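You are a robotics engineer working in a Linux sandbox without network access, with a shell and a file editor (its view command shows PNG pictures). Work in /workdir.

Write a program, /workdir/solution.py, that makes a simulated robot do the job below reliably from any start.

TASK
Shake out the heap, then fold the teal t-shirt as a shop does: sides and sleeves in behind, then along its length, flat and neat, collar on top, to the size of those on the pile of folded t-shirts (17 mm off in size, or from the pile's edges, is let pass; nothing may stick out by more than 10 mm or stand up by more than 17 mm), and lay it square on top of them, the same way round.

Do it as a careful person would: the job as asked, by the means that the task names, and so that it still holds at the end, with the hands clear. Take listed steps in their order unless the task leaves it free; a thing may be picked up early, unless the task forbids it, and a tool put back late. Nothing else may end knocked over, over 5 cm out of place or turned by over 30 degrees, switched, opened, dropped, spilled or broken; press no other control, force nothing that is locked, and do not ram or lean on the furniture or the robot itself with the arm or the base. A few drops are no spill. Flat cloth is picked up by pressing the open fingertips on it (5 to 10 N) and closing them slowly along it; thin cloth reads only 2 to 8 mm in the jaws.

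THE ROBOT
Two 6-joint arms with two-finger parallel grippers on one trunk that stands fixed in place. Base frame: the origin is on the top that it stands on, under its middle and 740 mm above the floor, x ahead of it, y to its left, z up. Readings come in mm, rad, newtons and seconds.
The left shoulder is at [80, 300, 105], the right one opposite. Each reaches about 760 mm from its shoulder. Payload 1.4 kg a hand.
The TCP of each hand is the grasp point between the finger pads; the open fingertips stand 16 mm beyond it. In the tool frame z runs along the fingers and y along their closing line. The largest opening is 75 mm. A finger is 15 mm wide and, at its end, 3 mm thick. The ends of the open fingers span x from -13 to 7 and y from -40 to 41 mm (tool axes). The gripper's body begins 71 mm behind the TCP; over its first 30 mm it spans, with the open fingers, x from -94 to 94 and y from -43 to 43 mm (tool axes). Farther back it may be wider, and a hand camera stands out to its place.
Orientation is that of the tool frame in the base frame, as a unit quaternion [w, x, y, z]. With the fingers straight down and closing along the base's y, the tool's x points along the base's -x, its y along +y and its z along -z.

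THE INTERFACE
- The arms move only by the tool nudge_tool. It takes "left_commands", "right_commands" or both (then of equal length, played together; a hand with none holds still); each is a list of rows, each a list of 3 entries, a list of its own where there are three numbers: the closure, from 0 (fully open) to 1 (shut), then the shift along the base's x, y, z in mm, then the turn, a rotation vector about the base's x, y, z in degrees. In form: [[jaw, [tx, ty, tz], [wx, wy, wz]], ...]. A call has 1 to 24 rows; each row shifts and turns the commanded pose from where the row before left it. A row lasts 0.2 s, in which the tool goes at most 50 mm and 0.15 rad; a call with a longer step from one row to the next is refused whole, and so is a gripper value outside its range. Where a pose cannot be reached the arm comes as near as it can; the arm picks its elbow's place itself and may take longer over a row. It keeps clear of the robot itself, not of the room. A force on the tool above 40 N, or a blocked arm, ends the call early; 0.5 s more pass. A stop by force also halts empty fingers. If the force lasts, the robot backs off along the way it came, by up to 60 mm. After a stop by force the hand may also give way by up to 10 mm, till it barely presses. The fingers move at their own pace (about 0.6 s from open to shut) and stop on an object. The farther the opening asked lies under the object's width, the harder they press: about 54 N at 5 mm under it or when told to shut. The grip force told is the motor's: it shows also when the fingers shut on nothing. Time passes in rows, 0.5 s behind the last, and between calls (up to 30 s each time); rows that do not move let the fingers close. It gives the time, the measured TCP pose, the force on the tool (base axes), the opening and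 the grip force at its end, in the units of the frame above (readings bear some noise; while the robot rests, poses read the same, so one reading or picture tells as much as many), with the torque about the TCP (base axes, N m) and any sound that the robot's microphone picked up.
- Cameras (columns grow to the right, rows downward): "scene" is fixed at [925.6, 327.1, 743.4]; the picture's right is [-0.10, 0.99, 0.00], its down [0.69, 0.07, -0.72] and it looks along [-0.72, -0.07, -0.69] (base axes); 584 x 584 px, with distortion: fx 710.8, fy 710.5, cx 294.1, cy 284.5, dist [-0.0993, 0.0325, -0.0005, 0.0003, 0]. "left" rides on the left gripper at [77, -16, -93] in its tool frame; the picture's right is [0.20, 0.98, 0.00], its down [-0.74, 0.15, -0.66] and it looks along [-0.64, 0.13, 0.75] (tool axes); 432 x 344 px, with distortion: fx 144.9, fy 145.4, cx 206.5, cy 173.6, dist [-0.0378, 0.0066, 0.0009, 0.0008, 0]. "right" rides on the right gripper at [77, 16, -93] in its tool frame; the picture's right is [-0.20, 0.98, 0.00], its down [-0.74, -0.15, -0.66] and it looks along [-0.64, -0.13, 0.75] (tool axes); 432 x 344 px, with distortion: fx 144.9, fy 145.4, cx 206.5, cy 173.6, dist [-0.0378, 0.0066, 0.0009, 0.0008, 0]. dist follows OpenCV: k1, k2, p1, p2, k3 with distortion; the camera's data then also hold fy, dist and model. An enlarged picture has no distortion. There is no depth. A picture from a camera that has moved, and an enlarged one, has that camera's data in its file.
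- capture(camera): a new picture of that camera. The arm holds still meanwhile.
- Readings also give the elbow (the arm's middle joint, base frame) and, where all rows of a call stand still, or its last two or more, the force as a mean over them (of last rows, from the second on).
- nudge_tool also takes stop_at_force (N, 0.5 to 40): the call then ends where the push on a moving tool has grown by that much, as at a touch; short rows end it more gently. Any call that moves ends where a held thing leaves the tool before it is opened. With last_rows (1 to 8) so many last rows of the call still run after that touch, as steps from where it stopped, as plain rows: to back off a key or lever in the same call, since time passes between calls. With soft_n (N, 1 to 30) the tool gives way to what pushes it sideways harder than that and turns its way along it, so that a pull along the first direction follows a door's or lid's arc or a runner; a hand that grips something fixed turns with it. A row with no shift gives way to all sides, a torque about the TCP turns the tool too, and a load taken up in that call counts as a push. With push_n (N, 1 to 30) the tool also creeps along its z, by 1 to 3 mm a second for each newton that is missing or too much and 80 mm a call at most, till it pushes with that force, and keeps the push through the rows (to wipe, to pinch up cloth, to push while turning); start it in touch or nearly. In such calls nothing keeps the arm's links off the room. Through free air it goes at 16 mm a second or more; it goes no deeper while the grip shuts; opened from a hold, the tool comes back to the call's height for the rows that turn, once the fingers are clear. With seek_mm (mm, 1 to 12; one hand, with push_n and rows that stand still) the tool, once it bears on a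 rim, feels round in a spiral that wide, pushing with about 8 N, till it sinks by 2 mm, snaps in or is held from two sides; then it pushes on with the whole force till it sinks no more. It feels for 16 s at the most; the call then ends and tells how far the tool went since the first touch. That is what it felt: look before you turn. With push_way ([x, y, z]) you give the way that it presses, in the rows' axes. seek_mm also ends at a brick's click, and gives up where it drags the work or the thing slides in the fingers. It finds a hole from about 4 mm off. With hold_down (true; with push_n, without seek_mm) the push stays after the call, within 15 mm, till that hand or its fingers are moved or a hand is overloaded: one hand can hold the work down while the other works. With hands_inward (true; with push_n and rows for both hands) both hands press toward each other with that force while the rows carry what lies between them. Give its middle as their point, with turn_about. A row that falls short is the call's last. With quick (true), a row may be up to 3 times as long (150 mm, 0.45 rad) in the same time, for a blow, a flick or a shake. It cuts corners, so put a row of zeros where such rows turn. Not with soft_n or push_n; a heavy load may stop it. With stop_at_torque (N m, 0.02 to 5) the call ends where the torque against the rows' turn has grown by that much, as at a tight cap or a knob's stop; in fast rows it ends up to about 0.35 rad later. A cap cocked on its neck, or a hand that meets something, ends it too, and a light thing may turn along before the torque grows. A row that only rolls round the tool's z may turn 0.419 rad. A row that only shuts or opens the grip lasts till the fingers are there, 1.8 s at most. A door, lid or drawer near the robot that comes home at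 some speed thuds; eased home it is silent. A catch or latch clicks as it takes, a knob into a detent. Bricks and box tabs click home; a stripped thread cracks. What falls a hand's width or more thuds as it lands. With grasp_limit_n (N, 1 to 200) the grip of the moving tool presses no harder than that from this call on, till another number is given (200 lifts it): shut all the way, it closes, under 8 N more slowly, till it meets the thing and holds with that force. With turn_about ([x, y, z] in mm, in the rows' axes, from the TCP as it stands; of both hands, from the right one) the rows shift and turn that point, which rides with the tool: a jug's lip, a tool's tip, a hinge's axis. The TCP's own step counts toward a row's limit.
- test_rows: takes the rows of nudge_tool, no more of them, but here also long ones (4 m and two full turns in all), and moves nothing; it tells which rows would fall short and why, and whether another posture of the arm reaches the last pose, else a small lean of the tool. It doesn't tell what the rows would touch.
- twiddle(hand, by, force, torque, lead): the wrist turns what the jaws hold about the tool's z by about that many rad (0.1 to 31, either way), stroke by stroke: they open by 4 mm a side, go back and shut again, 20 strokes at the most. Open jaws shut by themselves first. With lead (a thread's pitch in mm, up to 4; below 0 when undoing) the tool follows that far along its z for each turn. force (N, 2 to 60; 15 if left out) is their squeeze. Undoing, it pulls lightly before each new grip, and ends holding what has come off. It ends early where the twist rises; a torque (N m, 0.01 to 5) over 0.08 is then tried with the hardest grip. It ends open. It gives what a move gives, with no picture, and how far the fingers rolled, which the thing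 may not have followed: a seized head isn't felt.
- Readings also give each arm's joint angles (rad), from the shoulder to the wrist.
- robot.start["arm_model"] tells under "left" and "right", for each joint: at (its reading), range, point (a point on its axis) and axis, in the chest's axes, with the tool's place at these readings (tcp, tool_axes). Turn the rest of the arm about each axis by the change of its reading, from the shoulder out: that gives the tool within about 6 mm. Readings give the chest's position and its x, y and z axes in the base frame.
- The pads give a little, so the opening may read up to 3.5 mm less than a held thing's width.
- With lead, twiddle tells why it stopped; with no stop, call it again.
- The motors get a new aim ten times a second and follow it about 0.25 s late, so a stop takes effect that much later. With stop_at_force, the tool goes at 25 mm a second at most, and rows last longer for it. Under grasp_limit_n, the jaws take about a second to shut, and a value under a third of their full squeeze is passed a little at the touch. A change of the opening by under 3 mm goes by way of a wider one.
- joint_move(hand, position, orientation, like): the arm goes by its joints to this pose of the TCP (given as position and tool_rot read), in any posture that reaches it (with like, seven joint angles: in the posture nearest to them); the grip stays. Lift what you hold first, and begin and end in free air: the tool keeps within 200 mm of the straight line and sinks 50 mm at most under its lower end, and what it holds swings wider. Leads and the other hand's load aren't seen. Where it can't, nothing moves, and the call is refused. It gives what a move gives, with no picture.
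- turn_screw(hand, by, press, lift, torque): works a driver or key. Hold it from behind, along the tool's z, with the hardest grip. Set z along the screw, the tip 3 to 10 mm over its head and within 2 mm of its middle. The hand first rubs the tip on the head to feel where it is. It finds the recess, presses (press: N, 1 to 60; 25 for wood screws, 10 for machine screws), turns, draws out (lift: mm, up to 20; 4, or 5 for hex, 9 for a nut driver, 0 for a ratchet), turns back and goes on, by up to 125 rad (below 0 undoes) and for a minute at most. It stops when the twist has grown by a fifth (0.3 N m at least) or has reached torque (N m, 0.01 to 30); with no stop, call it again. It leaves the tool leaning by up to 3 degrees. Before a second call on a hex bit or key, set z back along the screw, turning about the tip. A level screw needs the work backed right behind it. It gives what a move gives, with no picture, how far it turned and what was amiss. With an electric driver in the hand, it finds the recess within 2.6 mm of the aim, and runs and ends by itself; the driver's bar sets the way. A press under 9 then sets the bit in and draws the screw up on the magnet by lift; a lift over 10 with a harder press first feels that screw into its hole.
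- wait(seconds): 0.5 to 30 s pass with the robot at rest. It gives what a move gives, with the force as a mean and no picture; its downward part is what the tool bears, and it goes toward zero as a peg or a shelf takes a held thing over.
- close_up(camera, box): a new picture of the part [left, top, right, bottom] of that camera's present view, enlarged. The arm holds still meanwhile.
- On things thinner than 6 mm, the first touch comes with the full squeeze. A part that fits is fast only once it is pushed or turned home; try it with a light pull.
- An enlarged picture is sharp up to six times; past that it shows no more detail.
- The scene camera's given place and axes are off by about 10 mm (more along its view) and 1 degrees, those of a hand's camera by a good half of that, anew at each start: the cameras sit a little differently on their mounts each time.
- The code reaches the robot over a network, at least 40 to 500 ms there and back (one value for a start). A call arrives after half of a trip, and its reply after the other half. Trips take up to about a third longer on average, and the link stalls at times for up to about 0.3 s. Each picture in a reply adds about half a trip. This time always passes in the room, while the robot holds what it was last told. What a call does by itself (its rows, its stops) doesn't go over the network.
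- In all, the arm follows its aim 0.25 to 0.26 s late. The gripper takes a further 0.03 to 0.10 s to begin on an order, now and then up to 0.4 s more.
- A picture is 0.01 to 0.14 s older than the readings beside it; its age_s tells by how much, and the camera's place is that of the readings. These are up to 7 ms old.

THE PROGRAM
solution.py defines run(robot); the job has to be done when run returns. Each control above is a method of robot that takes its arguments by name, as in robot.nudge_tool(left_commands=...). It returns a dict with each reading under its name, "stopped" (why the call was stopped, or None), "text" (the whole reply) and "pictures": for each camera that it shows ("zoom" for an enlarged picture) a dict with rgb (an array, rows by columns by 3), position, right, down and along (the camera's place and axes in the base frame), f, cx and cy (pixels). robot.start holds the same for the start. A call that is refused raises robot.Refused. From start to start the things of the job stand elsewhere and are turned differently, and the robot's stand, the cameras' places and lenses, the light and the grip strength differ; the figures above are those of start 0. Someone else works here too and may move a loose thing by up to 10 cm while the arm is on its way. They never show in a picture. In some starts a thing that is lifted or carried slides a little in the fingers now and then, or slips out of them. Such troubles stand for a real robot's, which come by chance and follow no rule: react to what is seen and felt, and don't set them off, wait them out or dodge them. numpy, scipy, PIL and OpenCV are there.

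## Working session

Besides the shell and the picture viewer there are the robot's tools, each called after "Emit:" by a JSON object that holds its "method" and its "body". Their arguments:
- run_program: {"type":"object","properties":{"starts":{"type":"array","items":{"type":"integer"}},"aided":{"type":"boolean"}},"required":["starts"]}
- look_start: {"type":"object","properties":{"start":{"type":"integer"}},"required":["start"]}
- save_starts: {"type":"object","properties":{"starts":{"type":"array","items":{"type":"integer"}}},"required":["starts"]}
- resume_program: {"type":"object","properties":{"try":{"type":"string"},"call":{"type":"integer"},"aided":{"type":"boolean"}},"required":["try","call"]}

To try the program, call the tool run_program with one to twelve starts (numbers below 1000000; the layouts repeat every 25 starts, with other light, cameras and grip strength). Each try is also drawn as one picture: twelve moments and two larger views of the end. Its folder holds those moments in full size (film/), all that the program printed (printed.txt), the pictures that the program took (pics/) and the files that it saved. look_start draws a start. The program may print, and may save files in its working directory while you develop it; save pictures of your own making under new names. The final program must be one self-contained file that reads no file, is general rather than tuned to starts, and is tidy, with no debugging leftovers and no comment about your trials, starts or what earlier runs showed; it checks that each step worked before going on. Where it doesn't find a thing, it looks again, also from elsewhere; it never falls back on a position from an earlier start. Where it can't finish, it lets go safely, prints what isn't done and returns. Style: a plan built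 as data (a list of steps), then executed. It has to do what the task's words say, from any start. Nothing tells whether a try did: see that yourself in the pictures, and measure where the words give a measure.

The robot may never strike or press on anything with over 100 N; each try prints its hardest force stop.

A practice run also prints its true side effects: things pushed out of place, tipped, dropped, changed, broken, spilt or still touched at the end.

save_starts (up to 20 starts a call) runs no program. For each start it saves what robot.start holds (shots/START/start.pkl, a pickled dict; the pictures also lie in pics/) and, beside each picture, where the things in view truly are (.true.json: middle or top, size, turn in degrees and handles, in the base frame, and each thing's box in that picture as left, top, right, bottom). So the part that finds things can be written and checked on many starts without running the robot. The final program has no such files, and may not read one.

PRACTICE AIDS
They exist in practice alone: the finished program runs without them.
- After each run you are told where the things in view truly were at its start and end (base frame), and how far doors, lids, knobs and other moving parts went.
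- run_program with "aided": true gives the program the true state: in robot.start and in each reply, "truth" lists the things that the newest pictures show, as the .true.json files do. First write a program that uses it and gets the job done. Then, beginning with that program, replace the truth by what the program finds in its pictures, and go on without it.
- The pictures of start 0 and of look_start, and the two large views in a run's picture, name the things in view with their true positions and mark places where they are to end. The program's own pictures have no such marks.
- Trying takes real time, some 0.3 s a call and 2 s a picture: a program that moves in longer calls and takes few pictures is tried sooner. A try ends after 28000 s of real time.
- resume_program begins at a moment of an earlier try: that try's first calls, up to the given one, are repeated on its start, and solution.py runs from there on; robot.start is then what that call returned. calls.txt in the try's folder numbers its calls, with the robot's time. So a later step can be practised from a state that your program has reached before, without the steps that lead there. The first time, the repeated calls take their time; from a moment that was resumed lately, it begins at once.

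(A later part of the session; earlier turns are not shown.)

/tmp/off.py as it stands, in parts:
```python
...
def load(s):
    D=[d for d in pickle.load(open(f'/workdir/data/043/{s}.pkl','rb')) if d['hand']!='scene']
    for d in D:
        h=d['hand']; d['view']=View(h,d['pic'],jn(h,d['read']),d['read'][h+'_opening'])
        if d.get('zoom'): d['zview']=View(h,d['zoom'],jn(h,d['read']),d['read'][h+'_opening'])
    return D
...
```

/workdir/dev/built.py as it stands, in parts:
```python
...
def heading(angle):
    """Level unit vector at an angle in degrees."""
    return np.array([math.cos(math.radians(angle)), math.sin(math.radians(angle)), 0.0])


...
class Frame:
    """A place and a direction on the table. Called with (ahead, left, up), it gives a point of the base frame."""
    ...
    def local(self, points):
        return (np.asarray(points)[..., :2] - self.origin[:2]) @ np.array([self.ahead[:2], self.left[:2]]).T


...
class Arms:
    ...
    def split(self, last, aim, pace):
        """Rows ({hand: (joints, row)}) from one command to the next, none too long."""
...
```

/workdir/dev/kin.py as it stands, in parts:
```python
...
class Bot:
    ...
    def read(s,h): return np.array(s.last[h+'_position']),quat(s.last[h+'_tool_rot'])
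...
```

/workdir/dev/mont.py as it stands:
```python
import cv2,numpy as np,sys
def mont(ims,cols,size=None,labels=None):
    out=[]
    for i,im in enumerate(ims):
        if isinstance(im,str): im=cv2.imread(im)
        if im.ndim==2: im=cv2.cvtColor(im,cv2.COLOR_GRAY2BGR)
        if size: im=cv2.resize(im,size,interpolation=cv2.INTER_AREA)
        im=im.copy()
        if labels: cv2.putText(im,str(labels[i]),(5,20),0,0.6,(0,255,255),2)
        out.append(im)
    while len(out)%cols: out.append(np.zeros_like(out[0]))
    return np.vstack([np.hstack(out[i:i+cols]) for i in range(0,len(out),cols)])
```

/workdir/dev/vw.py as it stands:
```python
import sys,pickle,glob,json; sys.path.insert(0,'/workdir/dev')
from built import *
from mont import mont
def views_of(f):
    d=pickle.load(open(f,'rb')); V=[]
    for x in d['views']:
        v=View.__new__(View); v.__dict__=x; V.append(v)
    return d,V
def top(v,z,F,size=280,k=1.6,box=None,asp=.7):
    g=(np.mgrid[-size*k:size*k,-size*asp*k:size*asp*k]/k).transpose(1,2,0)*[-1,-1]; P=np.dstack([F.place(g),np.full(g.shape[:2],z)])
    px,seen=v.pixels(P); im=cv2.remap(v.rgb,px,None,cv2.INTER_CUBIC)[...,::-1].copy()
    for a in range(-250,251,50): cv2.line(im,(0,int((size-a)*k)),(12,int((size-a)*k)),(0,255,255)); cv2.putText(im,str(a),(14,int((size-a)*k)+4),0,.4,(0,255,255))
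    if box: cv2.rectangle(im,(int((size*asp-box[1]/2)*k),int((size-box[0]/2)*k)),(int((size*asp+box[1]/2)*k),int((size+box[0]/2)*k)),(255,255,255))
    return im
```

View /workdir/dev/m1.png

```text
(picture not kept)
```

```bash
cd /workdir/dev; python - <<'E'
import pickle,glob
for s in (1,6,21):
    T=pickle.load(open(sorted(glob.glob(f'/workdir/data/054/{s}/k*_truth.pkl'))[0],'rb'))['truth']
    for t in T:
        if 'shirt' in t['name']: print(s,t)
E
cat src/c_eyes.py; cat mock.py
```

```text
1 {'name': 'teal t-shirt', 'centre': [262.0, -203.0, 60.0], 'corners': [[376.0, -223.0, 60.0], [274.0, -62.0, 52.0], [132.0, -169.0, 50.0], [258.0, -328.0, 65.0]], 'top_z': 87.0, 'own_corners': [[202.0, -159.0, 45.0], [266.0, -95.0, 48.0], [204.0, -190.0, 68.0], [244.0, -163.0, 48.0]], 'lies_open': 0.26, 'neck': [196.0, -115.0, 43.0]}
1 {'name': 'folded orange t-shirt', 'centre': [254.0, -185.0, 31.0], 'size': [189.0, 229.0, 21.0], 'yaw': 35.0, 'tilt': 0, 'foot_top_z': [21.0, 42.0]}
1 {'name': 'folded blue t-shirt', 'centre': [249.0, -176.0, 10.0], 'size': [189.0, 229.0, 21.0], 'yaw': 33.0, 'tilt': 0, 'foot_top_z': [-2.0, 22.0]}
6 {'name': 'teal t-shirt', 'centre': [270.0, -195.0, 59.0], 'corners': [[296.0, -311.0, 62.0], [392.0, -199.0, 59.0], [245.0, -61.0, 48.0], [135.0, -193.0, 63.0]], 'top_z': 84.0, 'own_corners': [[166.0, -171.0, 48.0], [242.0, -102.0, 52.0], [220.0, -197.0, 58.0], [256.0, -141.0, 66.0]], 'lies_open': 0.26, 'neck': [185.0, -122.0, 43.0]}
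6 {'name': 'folded orange t-shirt', 'centre': [267.0, -187.0, 31.0], 'size': [189.0, 229.0, 21.0], 'yaw': 50.0, 'tilt': 0, 'foot_top_z': [21.0, 42.0]}
6 {'name': 'folded blue t-shirt', 'centre': [253.0, -184.0, 10.0], 'size': [189.0, 229.0, 21.0], 'yaw': 47.0, 'tilt': 0, 'foot_top_z': [-2.0, 22.0]}
21 {'name': 'teal t-shirt', 'centre': [214.0, -100.0, 57.0], 'corners': [[236.0, -218.0, 67.0], [336.0, -111.0, 69.0], [185.0, 32.0, 62.0], [78.0, -82.0, 57.0]], 'top_z': 79.0, 'own_corners': [[110.0, -89.0, 43.0], [227.0, 16.0, 59.0], [153.0, -86.0, 54.0], [189.0, -63.0, 46.0]], 'lies_open': 0.29, 'neck': [129.0, -13.0, 43.0]}
21 {'name': 'folded orange t-shirt', 'centre': [211.0, -88.0, 31.0], 'size': [189.0, 229.0, 21.0], 'yaw': 47.0, 'tilt': 0, 'foot_top_z': [21.0, 42.0]}
21 {'name': 'folded blue t-shirt', 'centre': [201.0, -84.0, 10.0], 'size': [189.0, 229.0, 21.0], 'yaw': 44.0, 'tilt': 0, 'foot_top_z': [-2.0, 22.0]}
# ------------------------------------------------------------------ seeing

CELL = 2.0                              # mm to a cell of the table's map; its columns run along x, its rows along y
MAP_CORNER = np.array([-100.0, -700.0])
MAP = MAP_CORNER + CELL * np.stack(np.meshgrid(np.arange(480), np.arange(700)), -1)
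FINGER_APEX = np.array([5.5, 0.0, 16.0])                 # the point of the shut fingers, as their camera sees it
SPREADS = np.r_[np.radians([0.8, 0.8, 0.8, 2, 2, 2]), [3.5] * 3, [0.01] * 3]   # of joint offsets and camera mounts


def to_cells(points):
    return (np.asarray(points)[..., :2] - MAP_CORNER) / CELL


def filled(outline):
    cells = np.round(to_cells(outline) * 16).astype(np.int32)
    return cv2.fillPoly(np.zeros(MAP.shape[:2], np.uint8), [cells], 1, shift=4) > 0


def grown(mask, by):
    """The mask, grown by so many mm, or shrunk if that is below zero."""
    return depth_in(~mask) <= by if by > 0 else depth_in(mask) > -by


def depth_in(mask):
    """How many mm each cell lies inside the mask."""
    return cv2.distanceTransform(mask.astype(np.uint8), cv2.DIST_L2, 5).clip(0, 1e4) * CELL


def blurred(picture, width):
    return cv2.GaussianBlur(picture, (0, 0), width)


def agreed(shown, seen):
    """The cells that show something in every view that sees them."""
    return (shown | ~seen).all(0) & seen.any(0)


def outline_of(mask):
    """Outline of the mask's largest piece, in mm."""
    pieces = cv2.findContours(mask.astype(np.uint8), cv2.RETR_EXTERNAL, cv2.CHAIN_APPROX_NONE)[0]
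    return MAP_CORNER + CELL * max(pieces, key=cv2.contourArea)[:, 0]


class View:
    """A picture of a hand's camera, with the joints as they read and the camera's place on the tool."""

    def __init__(self, hand, picture, joints, opening):
        self.hand, self.rgb, self.joints, self.opening = hand, picture['rgb'], joints, opening
        self.lens = np.array([[picture['f'], 0, picture['cx']], [0, picture.get('fy', picture['f']), picture['cy']], [0, 0, 1]])
        self.distortion = np.array(picture.get('dist', np.zeros(5)), float)
        tcp, axes, _ = chain(hand, joints)
        self.mount = axes.T @ (np.array(picture['position']) - tcp)
        self.aim = axes.T @ np.array([picture['right'], picture['down'], picture['along']]).T
        self.position, self.axes = self.pose(np.zeros(12))
        self.balls = []                 # of the arms, where they may hide the table

    def pose(self, errors):
        """The camera's place and axes, given the joints' offsets and the errors of its mount."""
        tcp, axes, _ = chain(self.hand, self.joints + errors[:6])
        return tcp + axes @ (self.mount + errors[6:9]), axes @ self.aim @ Rotation.from_rotvec(errors[9:]).as_matrix()

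    def rays(self, pixels):
        flat = cv2.undistortPoints(np.array(pixels, float).reshape(-1, 1, 2), self.lens, self.distortion)[:, 0]
        rays = np.c_[flat, np.ones(len(flat))]
        return rays / np.linalg.norm(rays, axis=1, keepdims=True)

    def hidden(self, x, y):
        """Whether the gripper hides these directions."""
        return (y > -0.17) & (np.abs(x) < self.opening / 190 + np.minimum(0.66, 0.19 + 0.74 * y))

    def pixels(self, points):
        """Where points show in the picture, and whether they do."""
        local = (points - self.position) @ self.axes
        x, y = (np.clip(local[..., i] / np.maximum(local[..., 2], 1e-3), -2, 2) for i in (0, 1))
        k1, k2, p1, p2, _ = self.distortion
        square = x * x + y * y
        scale = 1 + k1 * square + k2 * square ** 2
        bent = np.stack([x * scale + 2 * p1 * x * y + p2 * (square + 2 * x * x),
                         y * scale + 2 * p2 * x * y + p1 * (square + 2 * y * y)], -1)
        pixels = bent * np.diag(self.lens)[:2] + self.lens[:2, 2]
        inside = (pixels > 1).all(-1) & (pixels < np.array(self.rgb.shape[1::-1]) - 2).all(-1)
        return pixels.astype(np.float32), inside & ~self.hidden(x, y)

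    def from_above(self, height):
        """The logarithm of the picture, laid on the map at that height, and the cells that it shows."""
        pixels, seen = self.pixels(np.dstack([MAP, np.full(MAP.shape[:2], float(height))]))
        rays = np.dstack([MAP, np.full(MAP.shape[:2], float(height))])[seen] - self.position
        rays /= np.linalg.norm(rays, axis=1, keepdims=True)
        clear = np.ones(len(rays), bool)
        for centre, radius in self.balls:
            toward = centre - self.position
            clear &= rays @ toward < math.sqrt(max(0, toward @ toward - radius ** 2))
        seen[seen] = clear
        rgb = cv2.remap(self.rgb.astype(np.float32), pixels, None, cv2.INTER_LINEAR)
        return np.log(blurred(rgb, 0.7) + 8), seen

    def grain(self, spots, height):
        """The fine pattern that shows at a grid of spots at that height, evened out in contrast."""
        pixels = self.pixels(np.dstack([spots, np.full(spots.shape[:2], height)]))[0]
        tone = np.log(cv2.remap(self.rgb, pixels, None, cv2.INTER_LINEAR).mean(2, dtype=np.float32) + 8)
        fine = blurred(tone, 1) - blurred(tone, 3)
        return fine / np.sqrt(blurred(fine ** 2, 4) + 1e-6)


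def matching_rays(views):
    """Rays (view, other view, ray, other ray) to the features that two views share."""
    sift, features, found = cv2.SIFT_create(contrastThreshold=0.012), [], []
    for view in views:
        points, marks = sift.detectAndCompute(cv2.cvtColor(view.rgb, cv2.COLOR_RGB2GRAY), None)
        rays = view.rays([point.pt for point in points])
        free = ~view.hidden(rays[:, 0] / rays[:, 2], rays[:, 1] / rays[:, 2])
        features.append((rays[free], marks[free]))
    for i, j in itertools.combinations(range(len(views)), 2):
        for best, second in cv2.BFMatcher().knnMatch(features[i][1], features[j][1], k=2):
            first, other = features[i][0][best.queryIdx], features[j][0][best.trainIdx]
            if best.distance < 0.8 * second.distance and np.linalg.norm(first - other) > 0.04:
                found.append((i, j, first, other))
    return [np.array(column) for column in zip(*found)]


def apex_ray(views):
    """Ray to the point of the shut fingers: the dark wedge that stays in place through all the views."""
    view = views[0]
    tcp, axes, _ = chain(view.hand, view.joints)
    column, row = np.round(view.pixels(tcp + axes @ FINGER_APEX)[0]).astype(int)
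    brightest = np.max([each.rgb.mean(2) for each in views], 0).astype(np.float32)
    down, across = np.mgrid[-8:17, -12:13]
    wedge = np.clip(np.maximum(np.abs(across) - 1.8 - 0.33 * down, -down) + 0.5, 0, 1).astype(np.float32)
    scores = cv2.matchTemplate(brightest[row - 22:row + 31, column - 26:column + 27], wedge, cv2.TM_CCOEFF_NORMED)
    peak = cv2.minMaxLoc(cv2.resize(scores, None, fx=5, fy=5, interpolation=cv2.INTER_CUBIC))[3]
    return view.rays([(np.array(peak) - 2) / 5 + [column - 14, row - 14]])[0]


def calibrated(views):
    """For each hand, the errors of its joints and its camera's mount with which the views agree best."""
    first, second, rays, other_rays = matching_rays(views)
    shut = {hand: [view for view in views if view.hand == hand and view.opening < 5] for hand in HANDS}
    apex = {hand: apex_ray(shut[hand]) for hand in HANDS}

    def misfit(x):
        errors = dict(zip(HANDS, x[:24].reshape(2, 12) * SPREADS))
        places, axes = (np.array(part) for part in zip(*(view.pose(errors[view.hand]) for view in views)))
        axes = axes @ Rotation.from_rotvec(x[24:].reshape(-1, 3) * 0.003).as_matrix()
        base = places[second] - places[first]
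        base /= np.linalg.norm(base, axis=1, keepdims=True) + 1
        a, b = np.einsum('nij,nj->ni', axes[first], rays), np.einsum('nij,nj->ni', axes[second], other_rays)
        across, other_across = np.cross(base, a), np.cross(base, b)
        parts = [(across * b).sum(1) / np.sqrt((across ** 2 + other_across ** 2).sum(1) + 1e-3)]
        for hand in HANDS:
            view, error = shut[hand][0], errors[hand]
            ray = view.aim @ Rotation.from_rotvec(error[9:]).apply(apex[hand])
            parts.append(np.cross(ray, FINGER_APEX - view.mount - error[6:9]))
        return np.concatenate(parts)

    x = np.zeros(24 + 3 * len(views))
    unit = np.eye(len(x))
    for tolerance in np.repeat([0.05, 0.02, 0.008, 0.004, 0.002], 3):
        errors = misfit(x)
        slope = np.stack([(misfit(x + 1e-3 * step) - errors) / 1e-3 for step in unit], 1)
        weights = (tolerance / (tolerance ** 2 + errors ** 2)) ** 2
        weights[-6:] = 1
        x -= np.linalg.solve(slope.T @ (slope * weights[:, None]) + unit, slope.T @ (weights * errors) + x)
    trace('calibration', len(rays), (np.abs(errors) < 0.003).sum(), np.round(x[:24], 1), np.abs(x[24:]).max().round(1))  #dev
    return dict(zip(HANDS, x[:24].reshape(2, 12) * SPREADS))


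def wood_of(views):
    """Logarithm of the table top's colour: the commonest warm one within reach."""
    samples = []
    for view in views:
        tone, seen = view.from_above(0)
        tone = tone[seen & (np.linalg.norm(MAP - [400, 0], axis=-1) < 300)]
        samples.append(tone[tone[:, 0] > tone[:, 1] + 0.12])
    return np.median(np.concatenate(samples), 0)


class Eyes:
    """The cameras on the hands."""

    def __init__(self, arms):
        self.arms, self.robot = arms, arms.robot
        self.errors = {hand: np.zeros(12) for hand in HANDS}
        self.wood = {}

    def view(self, hand, picture):
        arms = self.arms
        view = View(hand, picture, arms.measured(hand) - arms.offset[hand], arms.opening(hand))
        view.position, view.axes = view.pose(self.errors[hand])
        for arm in HANDS:
            balls = list(zip(chain(arm, arms.measured(arm))[2], RADII))
            view.balls += [(BASE[arm] - 40 * UP, 70)] + (balls[:10] if arm == hand else balls)
        return view

    def look(self, hand):
        return self.view(hand, self.robot.capture(camera=hand)['pictures'][hand])

    def look_closely(self, view, points):
        """An enlarged picture of the part of a view that holds the points."""
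        pixels, size = view.pixels(points)[0], np.array(view.rgb.shape[1::-1])
        low = np.clip(pixels.min(0), 0, size - 40)
        high = np.clip(pixels.max(0), low + 39, size)
        reply = self.robot.close_up(camera=view.hand, box=[int(edge) for edge in (*low, *high)])
        return self.view(view.hand, reply['pictures']['zoom'])

    def colours(self, views, height):
        """For each view and cell at that height, how much redder, yellower and lighter than the wood; NaN if unseen."""
        maps = []
        for view in views:
            tone, seen = view.from_above(height)
            red, green, blue = np.moveaxis(np.where(seen[..., None], tone - self.wood[view.hand], np.nan), -1, 0)
            maps.append([red - green, green - blue, green])
        return np.moveaxis(np.array(maps), 1, 0)

    def calibrate(self):
        """Look around from several postures and work out how the joints and the cameras are off. Gives the views."""
        arms = self.arms
        views = [self.look(hand) for hand in HANDS]
        arms.anchor()
        for yaws in ((-0.65, -0.25), (-0.2, 0.2), (0.25, 0.65)):
            arms.travel({hand: lookout(hand, yaw) for hand, yaw in zip(HANDS, yaws)}, SHUT)
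            views += [self.look(hand) for hand in HANDS]
        working = {hand: (np.array([330.0, -130.0 * MIRROR[hand], 150.0]), 25 * MIRROR[hand], 10) for hand in HANDS}
        arms.travel(arms.planner.stance(arms.joints, working, 30)[0])
        views += [self.look(hand) for hand in HANDS]
        self.errors = calibrated(views)
        for view in views:
            view.position, view.axes = view.pose(self.errors[view.hand])
        for hand in HANDS:
            arms.offset[hand] = self.errors[hand][:6]
            arms.joints[hand] = arms.joints[hand] + arms.offset[hand]
            self.wood[hand] = wood_of([view for view in views if view.hand == hand])
        return views[2:8]
# kinematic stand-in that draws a flat picture of the table; only to catch slips in the code
import sys,os,glob,runpy,pickle,time; sys.path.insert(0,'/workdir/dev')
import numpy as np, cv2, math
from scipy.spatial.transform import Rotation as Rot
import built as B
from built import *
from scipy.optimize import least_squares
def jn(hand,a):
    sign=MIRROR[hand]; return np.array([sign*a[0],a[1],a[3],a[4],sign*(a[5]-math.pi/2),sign*a[6]])
class Mock:
    class Refused(Exception): pass
    def __init__(s,cloths,pile=((278,-161),134),square=False):
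        s.table=((MAP[...,0]<780)&(MAP[...,1]>-410)&(MAP[...,1]<410)&(np.linalg.norm(MAP-[690,-290],axis=-1)>70)&(np.linalg.norm(MAP-[700,-140],axis=-1)>70)) if square else (MAP.sum(-1)<990)&(MAP[...,0]-MAP[...,1]<650)&(np.linalg.norm(MAP-[60,300],axis=-1)>90)&(np.linalg.norm(MAP-[150,580],axis=-1)>130)
        s.st=pickle.load(open('/workdir/shots/8/start.pkl','rb')); s.q={h:jn(h,s.st[h+'_joint angles']) for h in HANDS}; s.jaw=dict.fromkeys(HANDS,0.); s.t=0; s.cloths=cloths; s.n=0; s.shown=-1; s.held=False
        s.p={h:chain(h,s.q[h])[:2] for h in HANDS}; s.mount={h:View(h,s.st['pictures'][h],s.q[h],75) for h in HANDS}; s.pile=Frame(*pile); s.start=s.out(); s.start['pictures']=s.st['pictures']; s.worst=99
    def out(s):
        r=dict(text='',stopped=None,time_s=round(s.t,1))
        for h in HANDS:
            q,g=s.q[h],MIRROR[h]; r[h+'_joint angles']=[g*q[0],q[1],0,q[2],q[3],g*q[4]+math.pi/2,g*q[5]]; r[h+'_opening']=round(max(75*(1-s.jaw[h]),6.5 if s.held else 0),1); r[h+'_force']=[0,0,0]
        return r
    def solve(s,h):
        p,R=s.p[h]
        def f(q): t,A,_=chain(h,q); return np.r_[t-p,200*Rot.from_matrix(A@R.T).as_rotvec()]
        s.q[h]=least_squares(f,s.q[h],method='lm').x
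    def nudge_tool(s,left_commands=None,right_commands=None,quick=False,**k):
        for i in range(len(left_commands or right_commands)):
            for h,c in(('left',left_commands),('right',right_commands)):
                if not c: continue
                j,d,w=c[i]; assert len(c)<=24 and 0<=j<=1 and np.linalg.norm(d)<=50*(3 if quick else 1) and np.radians(np.linalg.norm(w))<=.15*(3 if quick else 1),(j,d,w)
                s.p[h]=(s.p[h][0]+d,Rot.from_rotvec(w,degrees=True).as_matrix()@s.p[h][1]); s.solve(h)
                if j==1 and s.jaw[h]<1 and s.p[h][0][2]<45: s.held=True
                if j<1 and s.jaw[h]==1 and s.held: s.held=False; s.n=min(s.n+1,len(s.cloths)-1)
                s.jaw[h]=j
            s.worst=min(s.worst,gaps(*[chain(h,s.q[h])[2] for h in HANDS]).min())
        s.t+=.7+.2*len(left_commands or right_commands); return s.out()
    def joint_move(s,hand,position,orientation,like=None): s.q[hand]=jn(hand,like); s.p[hand]=chain(hand,s.q[hand])[:2]; return s.out()
    def wait(s,seconds): return s.out()
    def draw(s,h):
        d=dict(s.st['pictures'][h]); m=s.mount[h]; t,R,_=chain(h,s.q[h]); P=t+R@m.mount; A=R@m.aim; d.update(position=P,right=A[:,0],down=A[:,1],along=A[:,2])
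        v,u=np.mgrid[:344,:432]; r=m.rays(np.c_[u.ravel(),v.ravel()])@A.T; r[:,2]=np.minimum(r[:,2],-1e-3); im=np.zeros((344,432,3),np.uint8)+np.uint8([150,150,150])
        def lay(mask,z,col):
            c=to_cells(P+r*((z-P[2])/r[:,2])[:,None]).reshape(344,432,2).astype(np.float32); im[cv2.remap(mask.astype(np.uint8),c,None,0)>0]=col
        lay(s.table,0,(150,110,84))
        lay(filled(s.pile.place([(-108,87),(92,87),(108,49),(100,0),(108,-49),(92,-87),(-108,-87)])),32,(230,130,70))
        if s.shown!=s.n: s.now=s.cloths[s.n](); s.shown=s.n
        o,sun,z=s.now; lay(filled(o),z,(70,130,135))
        if sun is not None: lay(filled(sun),z,(230,215,170))
        d['rgb']=im; return d
    def capture(s,camera): return dict(pictures={camera:s.draw(camera) if camera!='scene' else s.st['pictures']['scene']})
    def close_up(s,camera,box): return dict(pictures={'zoom':s.draw(camera) if camera!='scene' else None})
def go(cloths,**k):
    os.makedirs('/tmp/mock_start8',exist_ok=True); os.chdir('/tmp/mock_start8'); os.system('rm -f *'); open('log.txt','w')
    B.MOST_STEPS=7; B.calibrated=lambda views:{h:np.zeros(12) for h in HANDS}; m=Mock(cloths,**k); t=time.time(); B.run(m); print('mock ok',round(time.time()-t),'s, robot',round(m.t),'s, least gap',round(m.worst))

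half=[(-430,0),(-430,155),(-195,152),(-215,200),(-110,235),(-38,124),(-25,98),(-11,70),(0,53),(-10,0)]; T=np.array(half+[(a,-b) for a,b in half[-2:0:-1]],float)
PR=np.array([(-205,50),(-105,50),(-105,-50),(-205,-50)],float)
def whole(pile,heap=(490,146),square=False):
    L={}; pf=B.Bench.place_for
    def spy(self,*a): L['f']=pf(self,*a); L['job']=self; return L['f']
    B.Bench.place_for=spy; side=1 if pile[0][1]<0 else -1
    def st(F,poly,pr=None,z=4): return F.place(np.array(poly,float)),None if pr is None else F.place(pr),z
    def q(): f=L['f']; return st(Frame(f(25-430),f.angle+180),T,PR)
    def one():
        f=L['f']; h=T.copy(); h[:,1]=np.minimum(T[:,1]*side,92)*side; L['F']=Frame(f(25-90,-side*215),f.angle-90*side); return st(L['F'],h,PR)
    def two(): h=T.copy(); h[:,1]=np.clip(T[:,1],-92,92); return st(L['F'],h,PR)
    cl=[lambda:st(Frame(heap,0),[(-90,0),(0,110),(90,0),(0,-120)]),lambda:st(L['f'],[(15,20),(-350,80),(-480,0),(-350,-60),(15,-20)]),
        lambda:st(L['f'],[(15,240),(-60,235),(-90,155),(-330,155),(-330,-155),(-90,-155),(-60,-235),(15,-240)]),q,one,two,lambda:st(Frame(*pile),[(-110,92),(110,92),(110,-92),(-110,-92)],z=55)]
    go(cl,pile=pile,square=square); B.Bench.place_for=pf
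if __name__=='__main__':
    P={'a':((278,-161),134),'b':((208,-90),138),'c':((244,-122),107),'d':((257,-171),152),'e':((230,-190),167),'s':((244,195),7)}[sys.argv[1]]
    whole(P,(163,-131) if sys.argv[1]=='s' else (490,146),sys.argv[1]=='s')
```

```bash
cd /workdir/dev; grep -A14 'def loose_end' src_050/g_job.py; grep -A20 'def string_out' src_050/g_job.py; grep -A14 'def loose_end' src_052/g_job.py;  cat > /tmp/c2.py <<'E'
import sys,re,glob; sys.path.insert(0,'/workdir/dev')
from vw import *
ims=[];lab=[]
for run,ss in (('050','2 5 15 9 11 14'),('052','3 4 6 1 7 8'),('053','0 4 17 3 21 6'),('054','2 5 15 9 21 8')):
  for s in ss.split():
    d=f'/workdir/data/{run}/{s}'; L=open(d+'/log.txt').read(); p=L.split('OP ')[1]
    m=re.search(r'press t=\S+ r\d+ \| \w (\S+) e',p); pt=np.array([float(x) for x in m.group(1).split(',')]); op=re.search(r'shut t=\S+ r\d+ \| \w \S+ e \S+ F \S+ op ([\d.]+)',p).group(1)
    yaw=re.search(r'yaw (-?\d+)',p).group(1)
    c,V_=views_of(d+'/k002_cloth.pkl'); F=Frame(c['outline'].mean(0),180); im=top(V_[1],12,F,130,1.1,None,1.0)
    for k in(-19,19):
        a,b=F.local(pt+k*heading(int(yaw)+90)); cv2.circle(im,(int((130-b)*1.1),int((130-a)*1.1)),3,(0,0,255),-1)
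    ims.append(im); lab.append(f'{run} {s} op {op}')
cv2.imwrite('/workdir/dev/m1.png',mont(ims,6,None,lab))
E
python /tmp/c2.py
```

```text
    def loose_end(self):
        """The end to hang the cloth from: of a shirt that lies face down, the sleeve that turns it over."""
        cloth, shirt = self.cloth, self.face_down()
        if shirt:
            return cloth.outline[(shirt.local(cloth.outline) @ [0.2, self.side]).argmax()]
        last = self.laid[0].origin if self.laid else cloth.middle
        return max(cloth.ends(), key=lambda end: distance(end, last))

    def far_corners(self):
        """Two corners to spread the cloth by: its ends, or what hung lowest and the end that is farther from that."""
        cloth = self.cloth
        if self.face_down():
            return None
        if self.laid and self.laid[1] == 2:
            ahead, left = self.laid[0].local(cloth.outline).T
    def string_out(self, end):
        """Hang the cloth from one end and lay it out in a line: its lowest corner becomes the other end."""
        hand = min(HANDS, key=lambda each: straining(each, end) + 600 * (MIRROR[each] == self.side))
        yaw = bearing(level(end) - BASE[hand])
        point = self.lying_at(self.cloth.hold_near(end, yaw))
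        far_hand = other(hand)
        angles = {angle: 0.0 for angle in range(0, 360, 10) if MIRROR[hand] * heading(angle)[1] < -0.3}
        frame = self.place_for(angles, mirrored([(20, 40), (-150, 90), (-450, 90)]),
                               [(hand, 0, 0, FARTHEST), (hand, -430, 0, FARTHEST), (far_hand, -430, 0, 560)])
        above = (level(self.cloth.middle) + frame(-400)) / 2
        reach = level(above - BASE[hand])
        above += reach * (np.clip(np.linalg.norm(reach), 300, 480) / np.linalg.norm(reach) - 1)
        lift, lay = [point + 50 * UP, above + 590 * UP], [frame(-430, 0, 490), frame(-30, 0, 50), frame(0, 0, 15)]
        self.pinch({hand: (point, yaw)}, {hand: lift}, swing=10)
        for way in (lift, lay):
            turn = bearing(way[-1] - BASE[hand]) - bearing(self.arms.tip(hand) - BASE[hand])
            self.carry({hand: way}, step=36, turn=turn)
        self.arms.release([hand])
        self.find_cloth(frame(-230))
        return frame, 1

    def loose_end(self):
        """The end to hang the cloth from: a pointed one, or one that brings the shirt's front to the top."""
        cloth, shirt = self.cloth, self.face_down()
        if shirt:
            return cloth.outline[(shirt.local(cloth.outline) @ [-1, self.side]).argmax()]
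        if self.laid and self.laid[1] == 1:
            return max(cloth.ends(), key=lambda end: distance(end, self.laid[0].origin))
        if self.laid and cloth.chest:
            return cloth.outline[(cloth.chest.local(cloth.outline) @ [0.3, -self.side]).argmax()]
        return min(cloth.ends(), key=cloth.bluntness)

    def far_corners(self):
        """Two corners to spread the cloth by: its ends, or what hung lowest and the end that is farther from that."""
        cloth = self.cloth
        frame, hands = self.laid or (None, 0)
```

View /workdir/dev/m1.png

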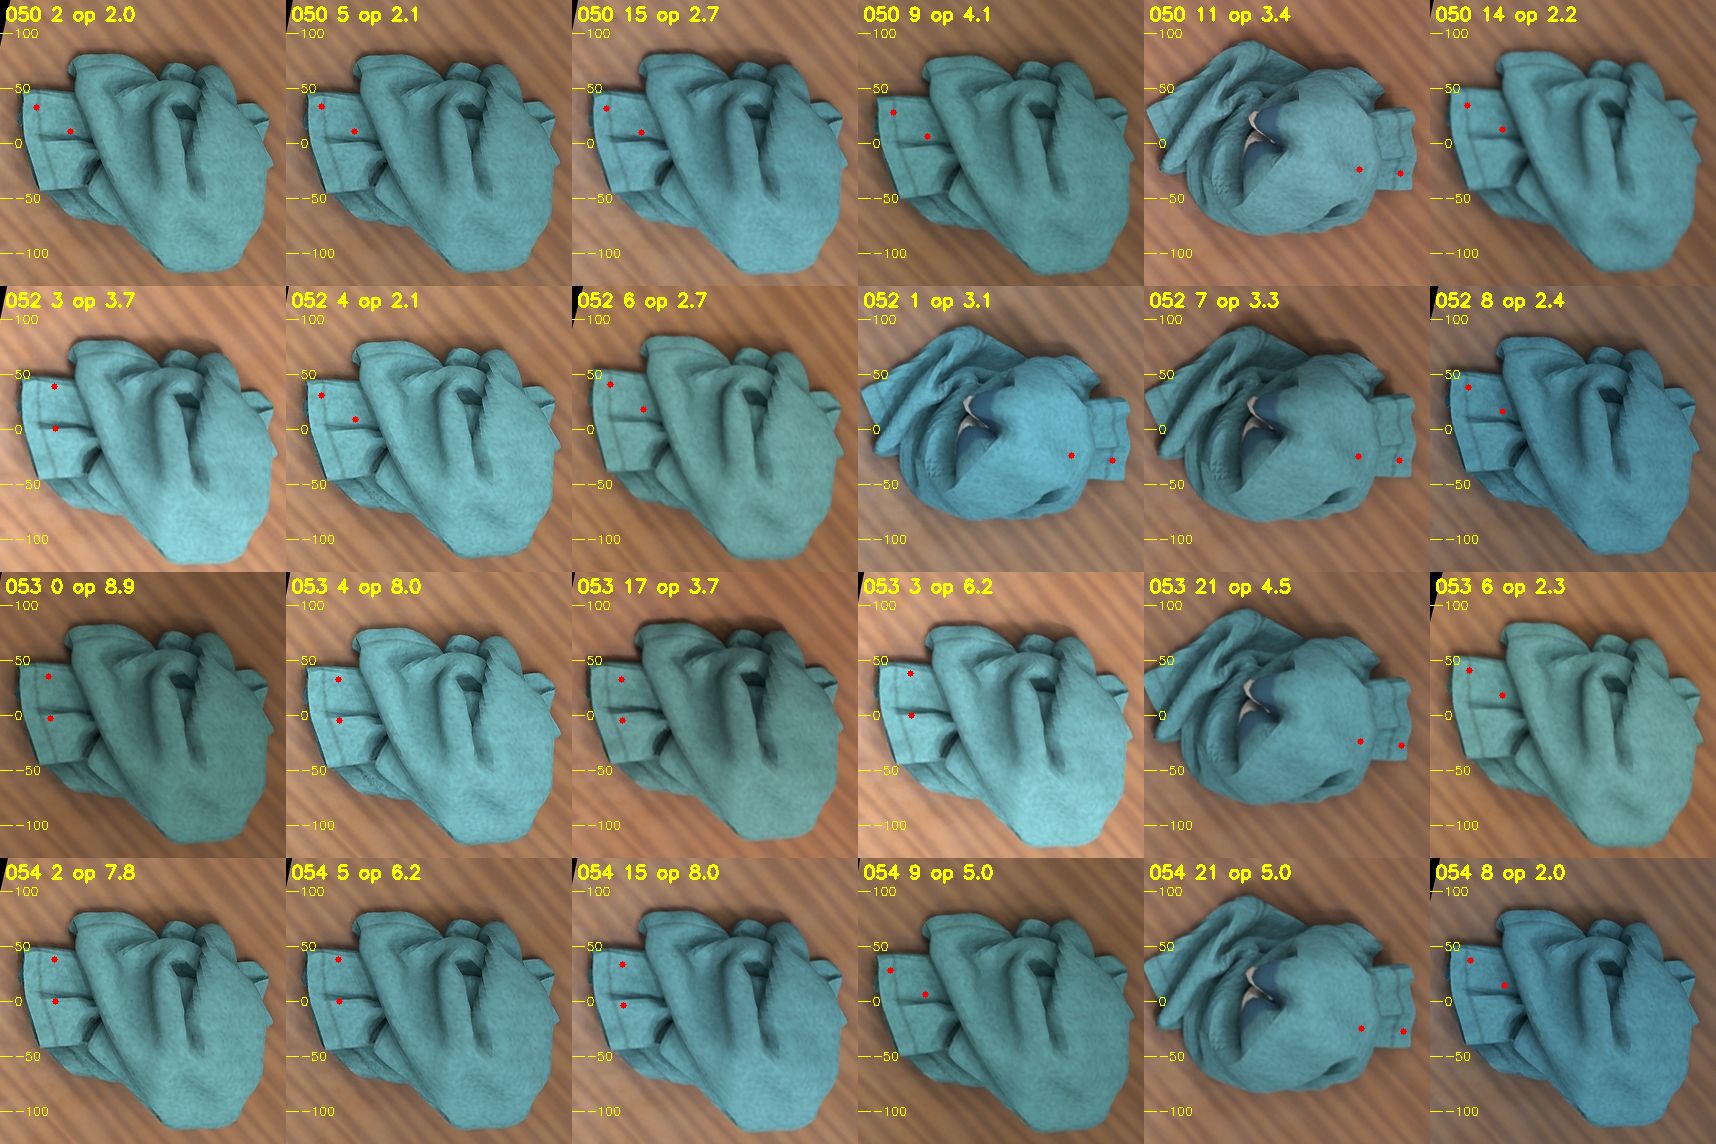

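```bash
cd /workdir/dev; for s in 2 8 21 9; do grep -A8 -m1 '^OP string' /workdir/data/054/$s/log.txt | cut -c1-170; done; for s in 5 15; do grep -B1 -A3 'release t' /workdir/data/054/$s/log.txt | sed -n 6,12p | cut -c1-170; done; ls /workdir/data/054/5/pics | head -50
```

```text
OP string the heap out min 1
  place 430,430 80 cost 2
  stance 136 ['l yaw 91 tilt -23 lean -0']
  pinch.travel t=44.7 r10 | l 471,49,142 e 7,-3,10 F 0,0,0 op 37.9 | r 350,-405,408 e 2,0,-2 F 0,0,-2 op 37.9 gap 399  
  string_out.pinch t=46.6 r9 | l 461,51,35 e -3,-1,1 F -1,1,0 op 37.9  
  pinch.press t=48.8 r35 | l 468,52,3 e 4,0,0 F -1,0,8 op 35.1  
  pinch.shut t=50.5 r39 | l 470,51,3 e 6,-1,1 F -2,0,8 op 7.8  
  pinch.shut t=51.4 r19 | l 470,51,4 e 6,-1,1 F -2,0,7 op 7.8  
  carry.carry t=56.0 r109 | l 425,87,584 e -1,1,-6 F 1,-1,0 op 3.2  
OP string the heap out min 1
  place 470,410 70 cost 1
  stance 149 ['l yaw -36 tilt 30 lean -0']
  pinch.travel t=48.5 r13 | l 459,81,176 e -3,31,44 F 0,-1,1 op 38.1 | r 360,-367,407 e 12,39,-2 F 1,0,0 op 37.7 gap 382  
  pinch.travel t=50.2 r2 | l 463,47,134 e 1,-3,2 F 0,0,1 op 38.1 | r 349,-408,408 e 0,-3,-1 F 2,0,-1 op 37.7 gap 360  
  string_out.pinch t=52.2 r5 | l 462,50,33 e 0,0,-1 F 0,0,1 op 38.1  
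  pinch.press t=54.9 r29 | l 460,51,0 e -2,1,-4 F 0,-1,7 op 36.8  
  pinch.shut t=56.6 r23 | l 460,51,-1 e -2,1,-5 F 0,1,7 op 2.0  
  pinch.shut t=57.5 r10 | l 460,51,-1 e -2,1,-5 F 0,0,7 op 2.0  
OP string the heap out min 1
  place 430,460 80 cost 5
  stance 106 ['l yaw -5 tilt 30 lean 0']
  pinch.travel t=51.9 r14 | l 502,233,175 e -14,3,43 F 0,0,0 op 38.0 | r 359,-367,408 e 10,38,-1 F -1,0,-1 op 37.8 gap 428  
  pinch.travel t=53.5 r2 | l 515,228,133 e -1,-2,1 F 1,0,0 op 38.0 | r 348,-406,408 e -1,0,-1 F 1,2,-2 op 37.8 gap 419  
  string_out.pinch t=55.8 r4 | l 512,230,32 e -4,0,-2 F 2,-1,0 op 38.0  
  pinch.press t=58.6 r21 | l 515,231,4 e -1,1,0 F -1,0,9 op 37.0  
  pinch.shut t=60.4 r24 | l 517,231,4 e 1,1,0 F 0,1,7 op 5.0  
  pinch.shut t=61.5 r18 | l 517,231,4 e 1,1,0 F -1,-1,8 op 5.0  
OP string the heap out min 1
  place 430,450 80 cost 3
  stance 143 ['l yaw -34 tilt 30 lean -0']
  pinch.travel t=54.3 r14 | l 457,104,175 e -1,30,43 F 1,1,1 op 38.0 | r 358,-365,412 e 9,41,2 F 0,0,2 op 38.1 gap 394  
  pinch.travel t=56.1 r3 | l 457,73,134 e -1,-1,2 F 0,0,1 op 38.0 | r 348,-404,409 e 0,1,0 F 1,1,-2 op 38.1 gap 369  
  string_out.pinch t=58.6 r7 | l 458,75,33 e 0,1,-1 F 0,1,1 op 38.0  
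  pinch.press t=61.5 r33 | l 458,73,3 e 0,-1,-1 F -1,1,8 op 37.1  
  pinch.shut t=63.4 r28 | l 461,75,3 e 3,1,0 F 0,1,6 op 5.0  
  pinch.shut t=64.5 r12 | l 461,75,3 e 3,1,0 F -1,1,7 op 5.0  
--
  release.grip t=131.9 r13 | l 462,400,15 e 2,0,0 F -1,-1,1 op 37.3  
  string_out.release t=133.6 r16 | l 470,400,102 e 10,0,6 F 0,0,0 op 37.3  
  overlook.travel t=139.4 r49 | l 394,280,342 e 8,5,-11 F 0,0,-1 op 1.7 | r 321,-140,405 e 33,-46,-4 F 0,0,1 op 0.0 gap 297  
  overlook.travel t=141.3 r16 | l 365,270,409 e -1,-1,0 F 0,0,-2 op 1.7 | r 287,-96,405 e -1,-1,-4 F 1,0,1 op 0.0 gap 270  
TROUBLE cloth hangs on a finger
--
--
  release.grip t=118.6 r11 | l 476,442,20 e 6,2,4 F -2,-1,0 op 37.1  
  string_out.release t=120.3 r15 | l 471,441,94 e 1,1,-2 F 0,0,-1 op 37.1  
  overlook.travel t=125.9 r47 | l 392,321,343 e 4,5,-11 F -1,0,-3 op 2.3 | r 318,-136,410 e 35,-46,1 F 1,-2,1 op 0.0 gap 328  
  overlook.travel t=127.8 r15 | l 364,309,408 e -4,1,-1 F 0,-1,-3 op 2.3 | r 280,-88,411 e -4,1,2 F 0,0,1 op 0.0 gap 303  
TROUBLE cloth hangs on a finger
--
000_left.json
000_left.png
000_right.json
000_right.png
000_scene.json
000_scene.png
001_left.json
001_left.png
002_right.json
002_right.png
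008_left.json
008_left.png
009_right.json
009_right.png
012_left.json
012_left.png
013_right.json
013_right.png
015_left.json
015_left.png
017_right.json
017_right.png
021_left.json
021_left.png
022_right.json
022_right.png
026_left.json
026_left.png
027_right.json
027_right.png
028_zoom.json
028_zoom.png
029_zoom.json
029_zoom.png
030_left.json
030_left.png
033_left.json
033_left.png
050_left.json
050_left.png
051_right.json
051_right.png
054_left.json
054_left.png
055_right.json
055_right.png
058_left.json
058_left.png
059_right.json
059_right.png
```

```bash
cd /workdir/dev; cat > /tmp/c3.py <<'E'
import sys,re,glob; sys.path.insert(0,'/workdir/dev')
from vw import *
ims=[];lab=[]; run=sys.argv[1]
for s in sys.argv[2].split(','):
    d=f'/workdir/data/{run}/{s}'; L=open(d+'/log.txt').read(); i=L.index('FAULTS'); ks=[re.findall(r'SEEN k(\d+)',L[:i])[-1]]+re.findall(r'SEEN k(\d+)',L[i:])
    p=L[i:]; m=re.search(r'press t=\S+ r\d+ \| \w (\S+) e',p); pt=np.array([float(x) for x in m.group(1).split(',')]); op=re.search(r'shut t=\S+ r\d+ \| \w \S+ e \S+ F \S+ op ([\d.]+)',p).group(1); yaw=re.search(r'yaw (-?\d+)',p).group(1)
    for j,k in enumerate(ks):
        c,V_=views_of(f'{d}/k{k}_cloth.pkl'); F=Frame(c['outline'].mean(0),180); S=140 if j==0 else 280; K=154/S; im=top(V_[1],c['height'],F,S,K,None,1.0)
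        for q in([pt+k*heading(int(yaw)+90) for k in(-19,19)] if j==0 else c['truth']['own_corners']):
            a,b=F.local(np.array(q)); cv2.circle(im,(int((S-b)*K),int((S-a)*K)),3,(0,0,255),-1)
        ims.append(im); lab.append(f'{s} {k} '+(op if j==0 else ''))
cv2.imwrite('/workdir/dev/m1.png',mont(ims,6,None,lab))
E
python /tmp/c3.py 054 1,7,12,20,17,21
```

```text
(no output)
```

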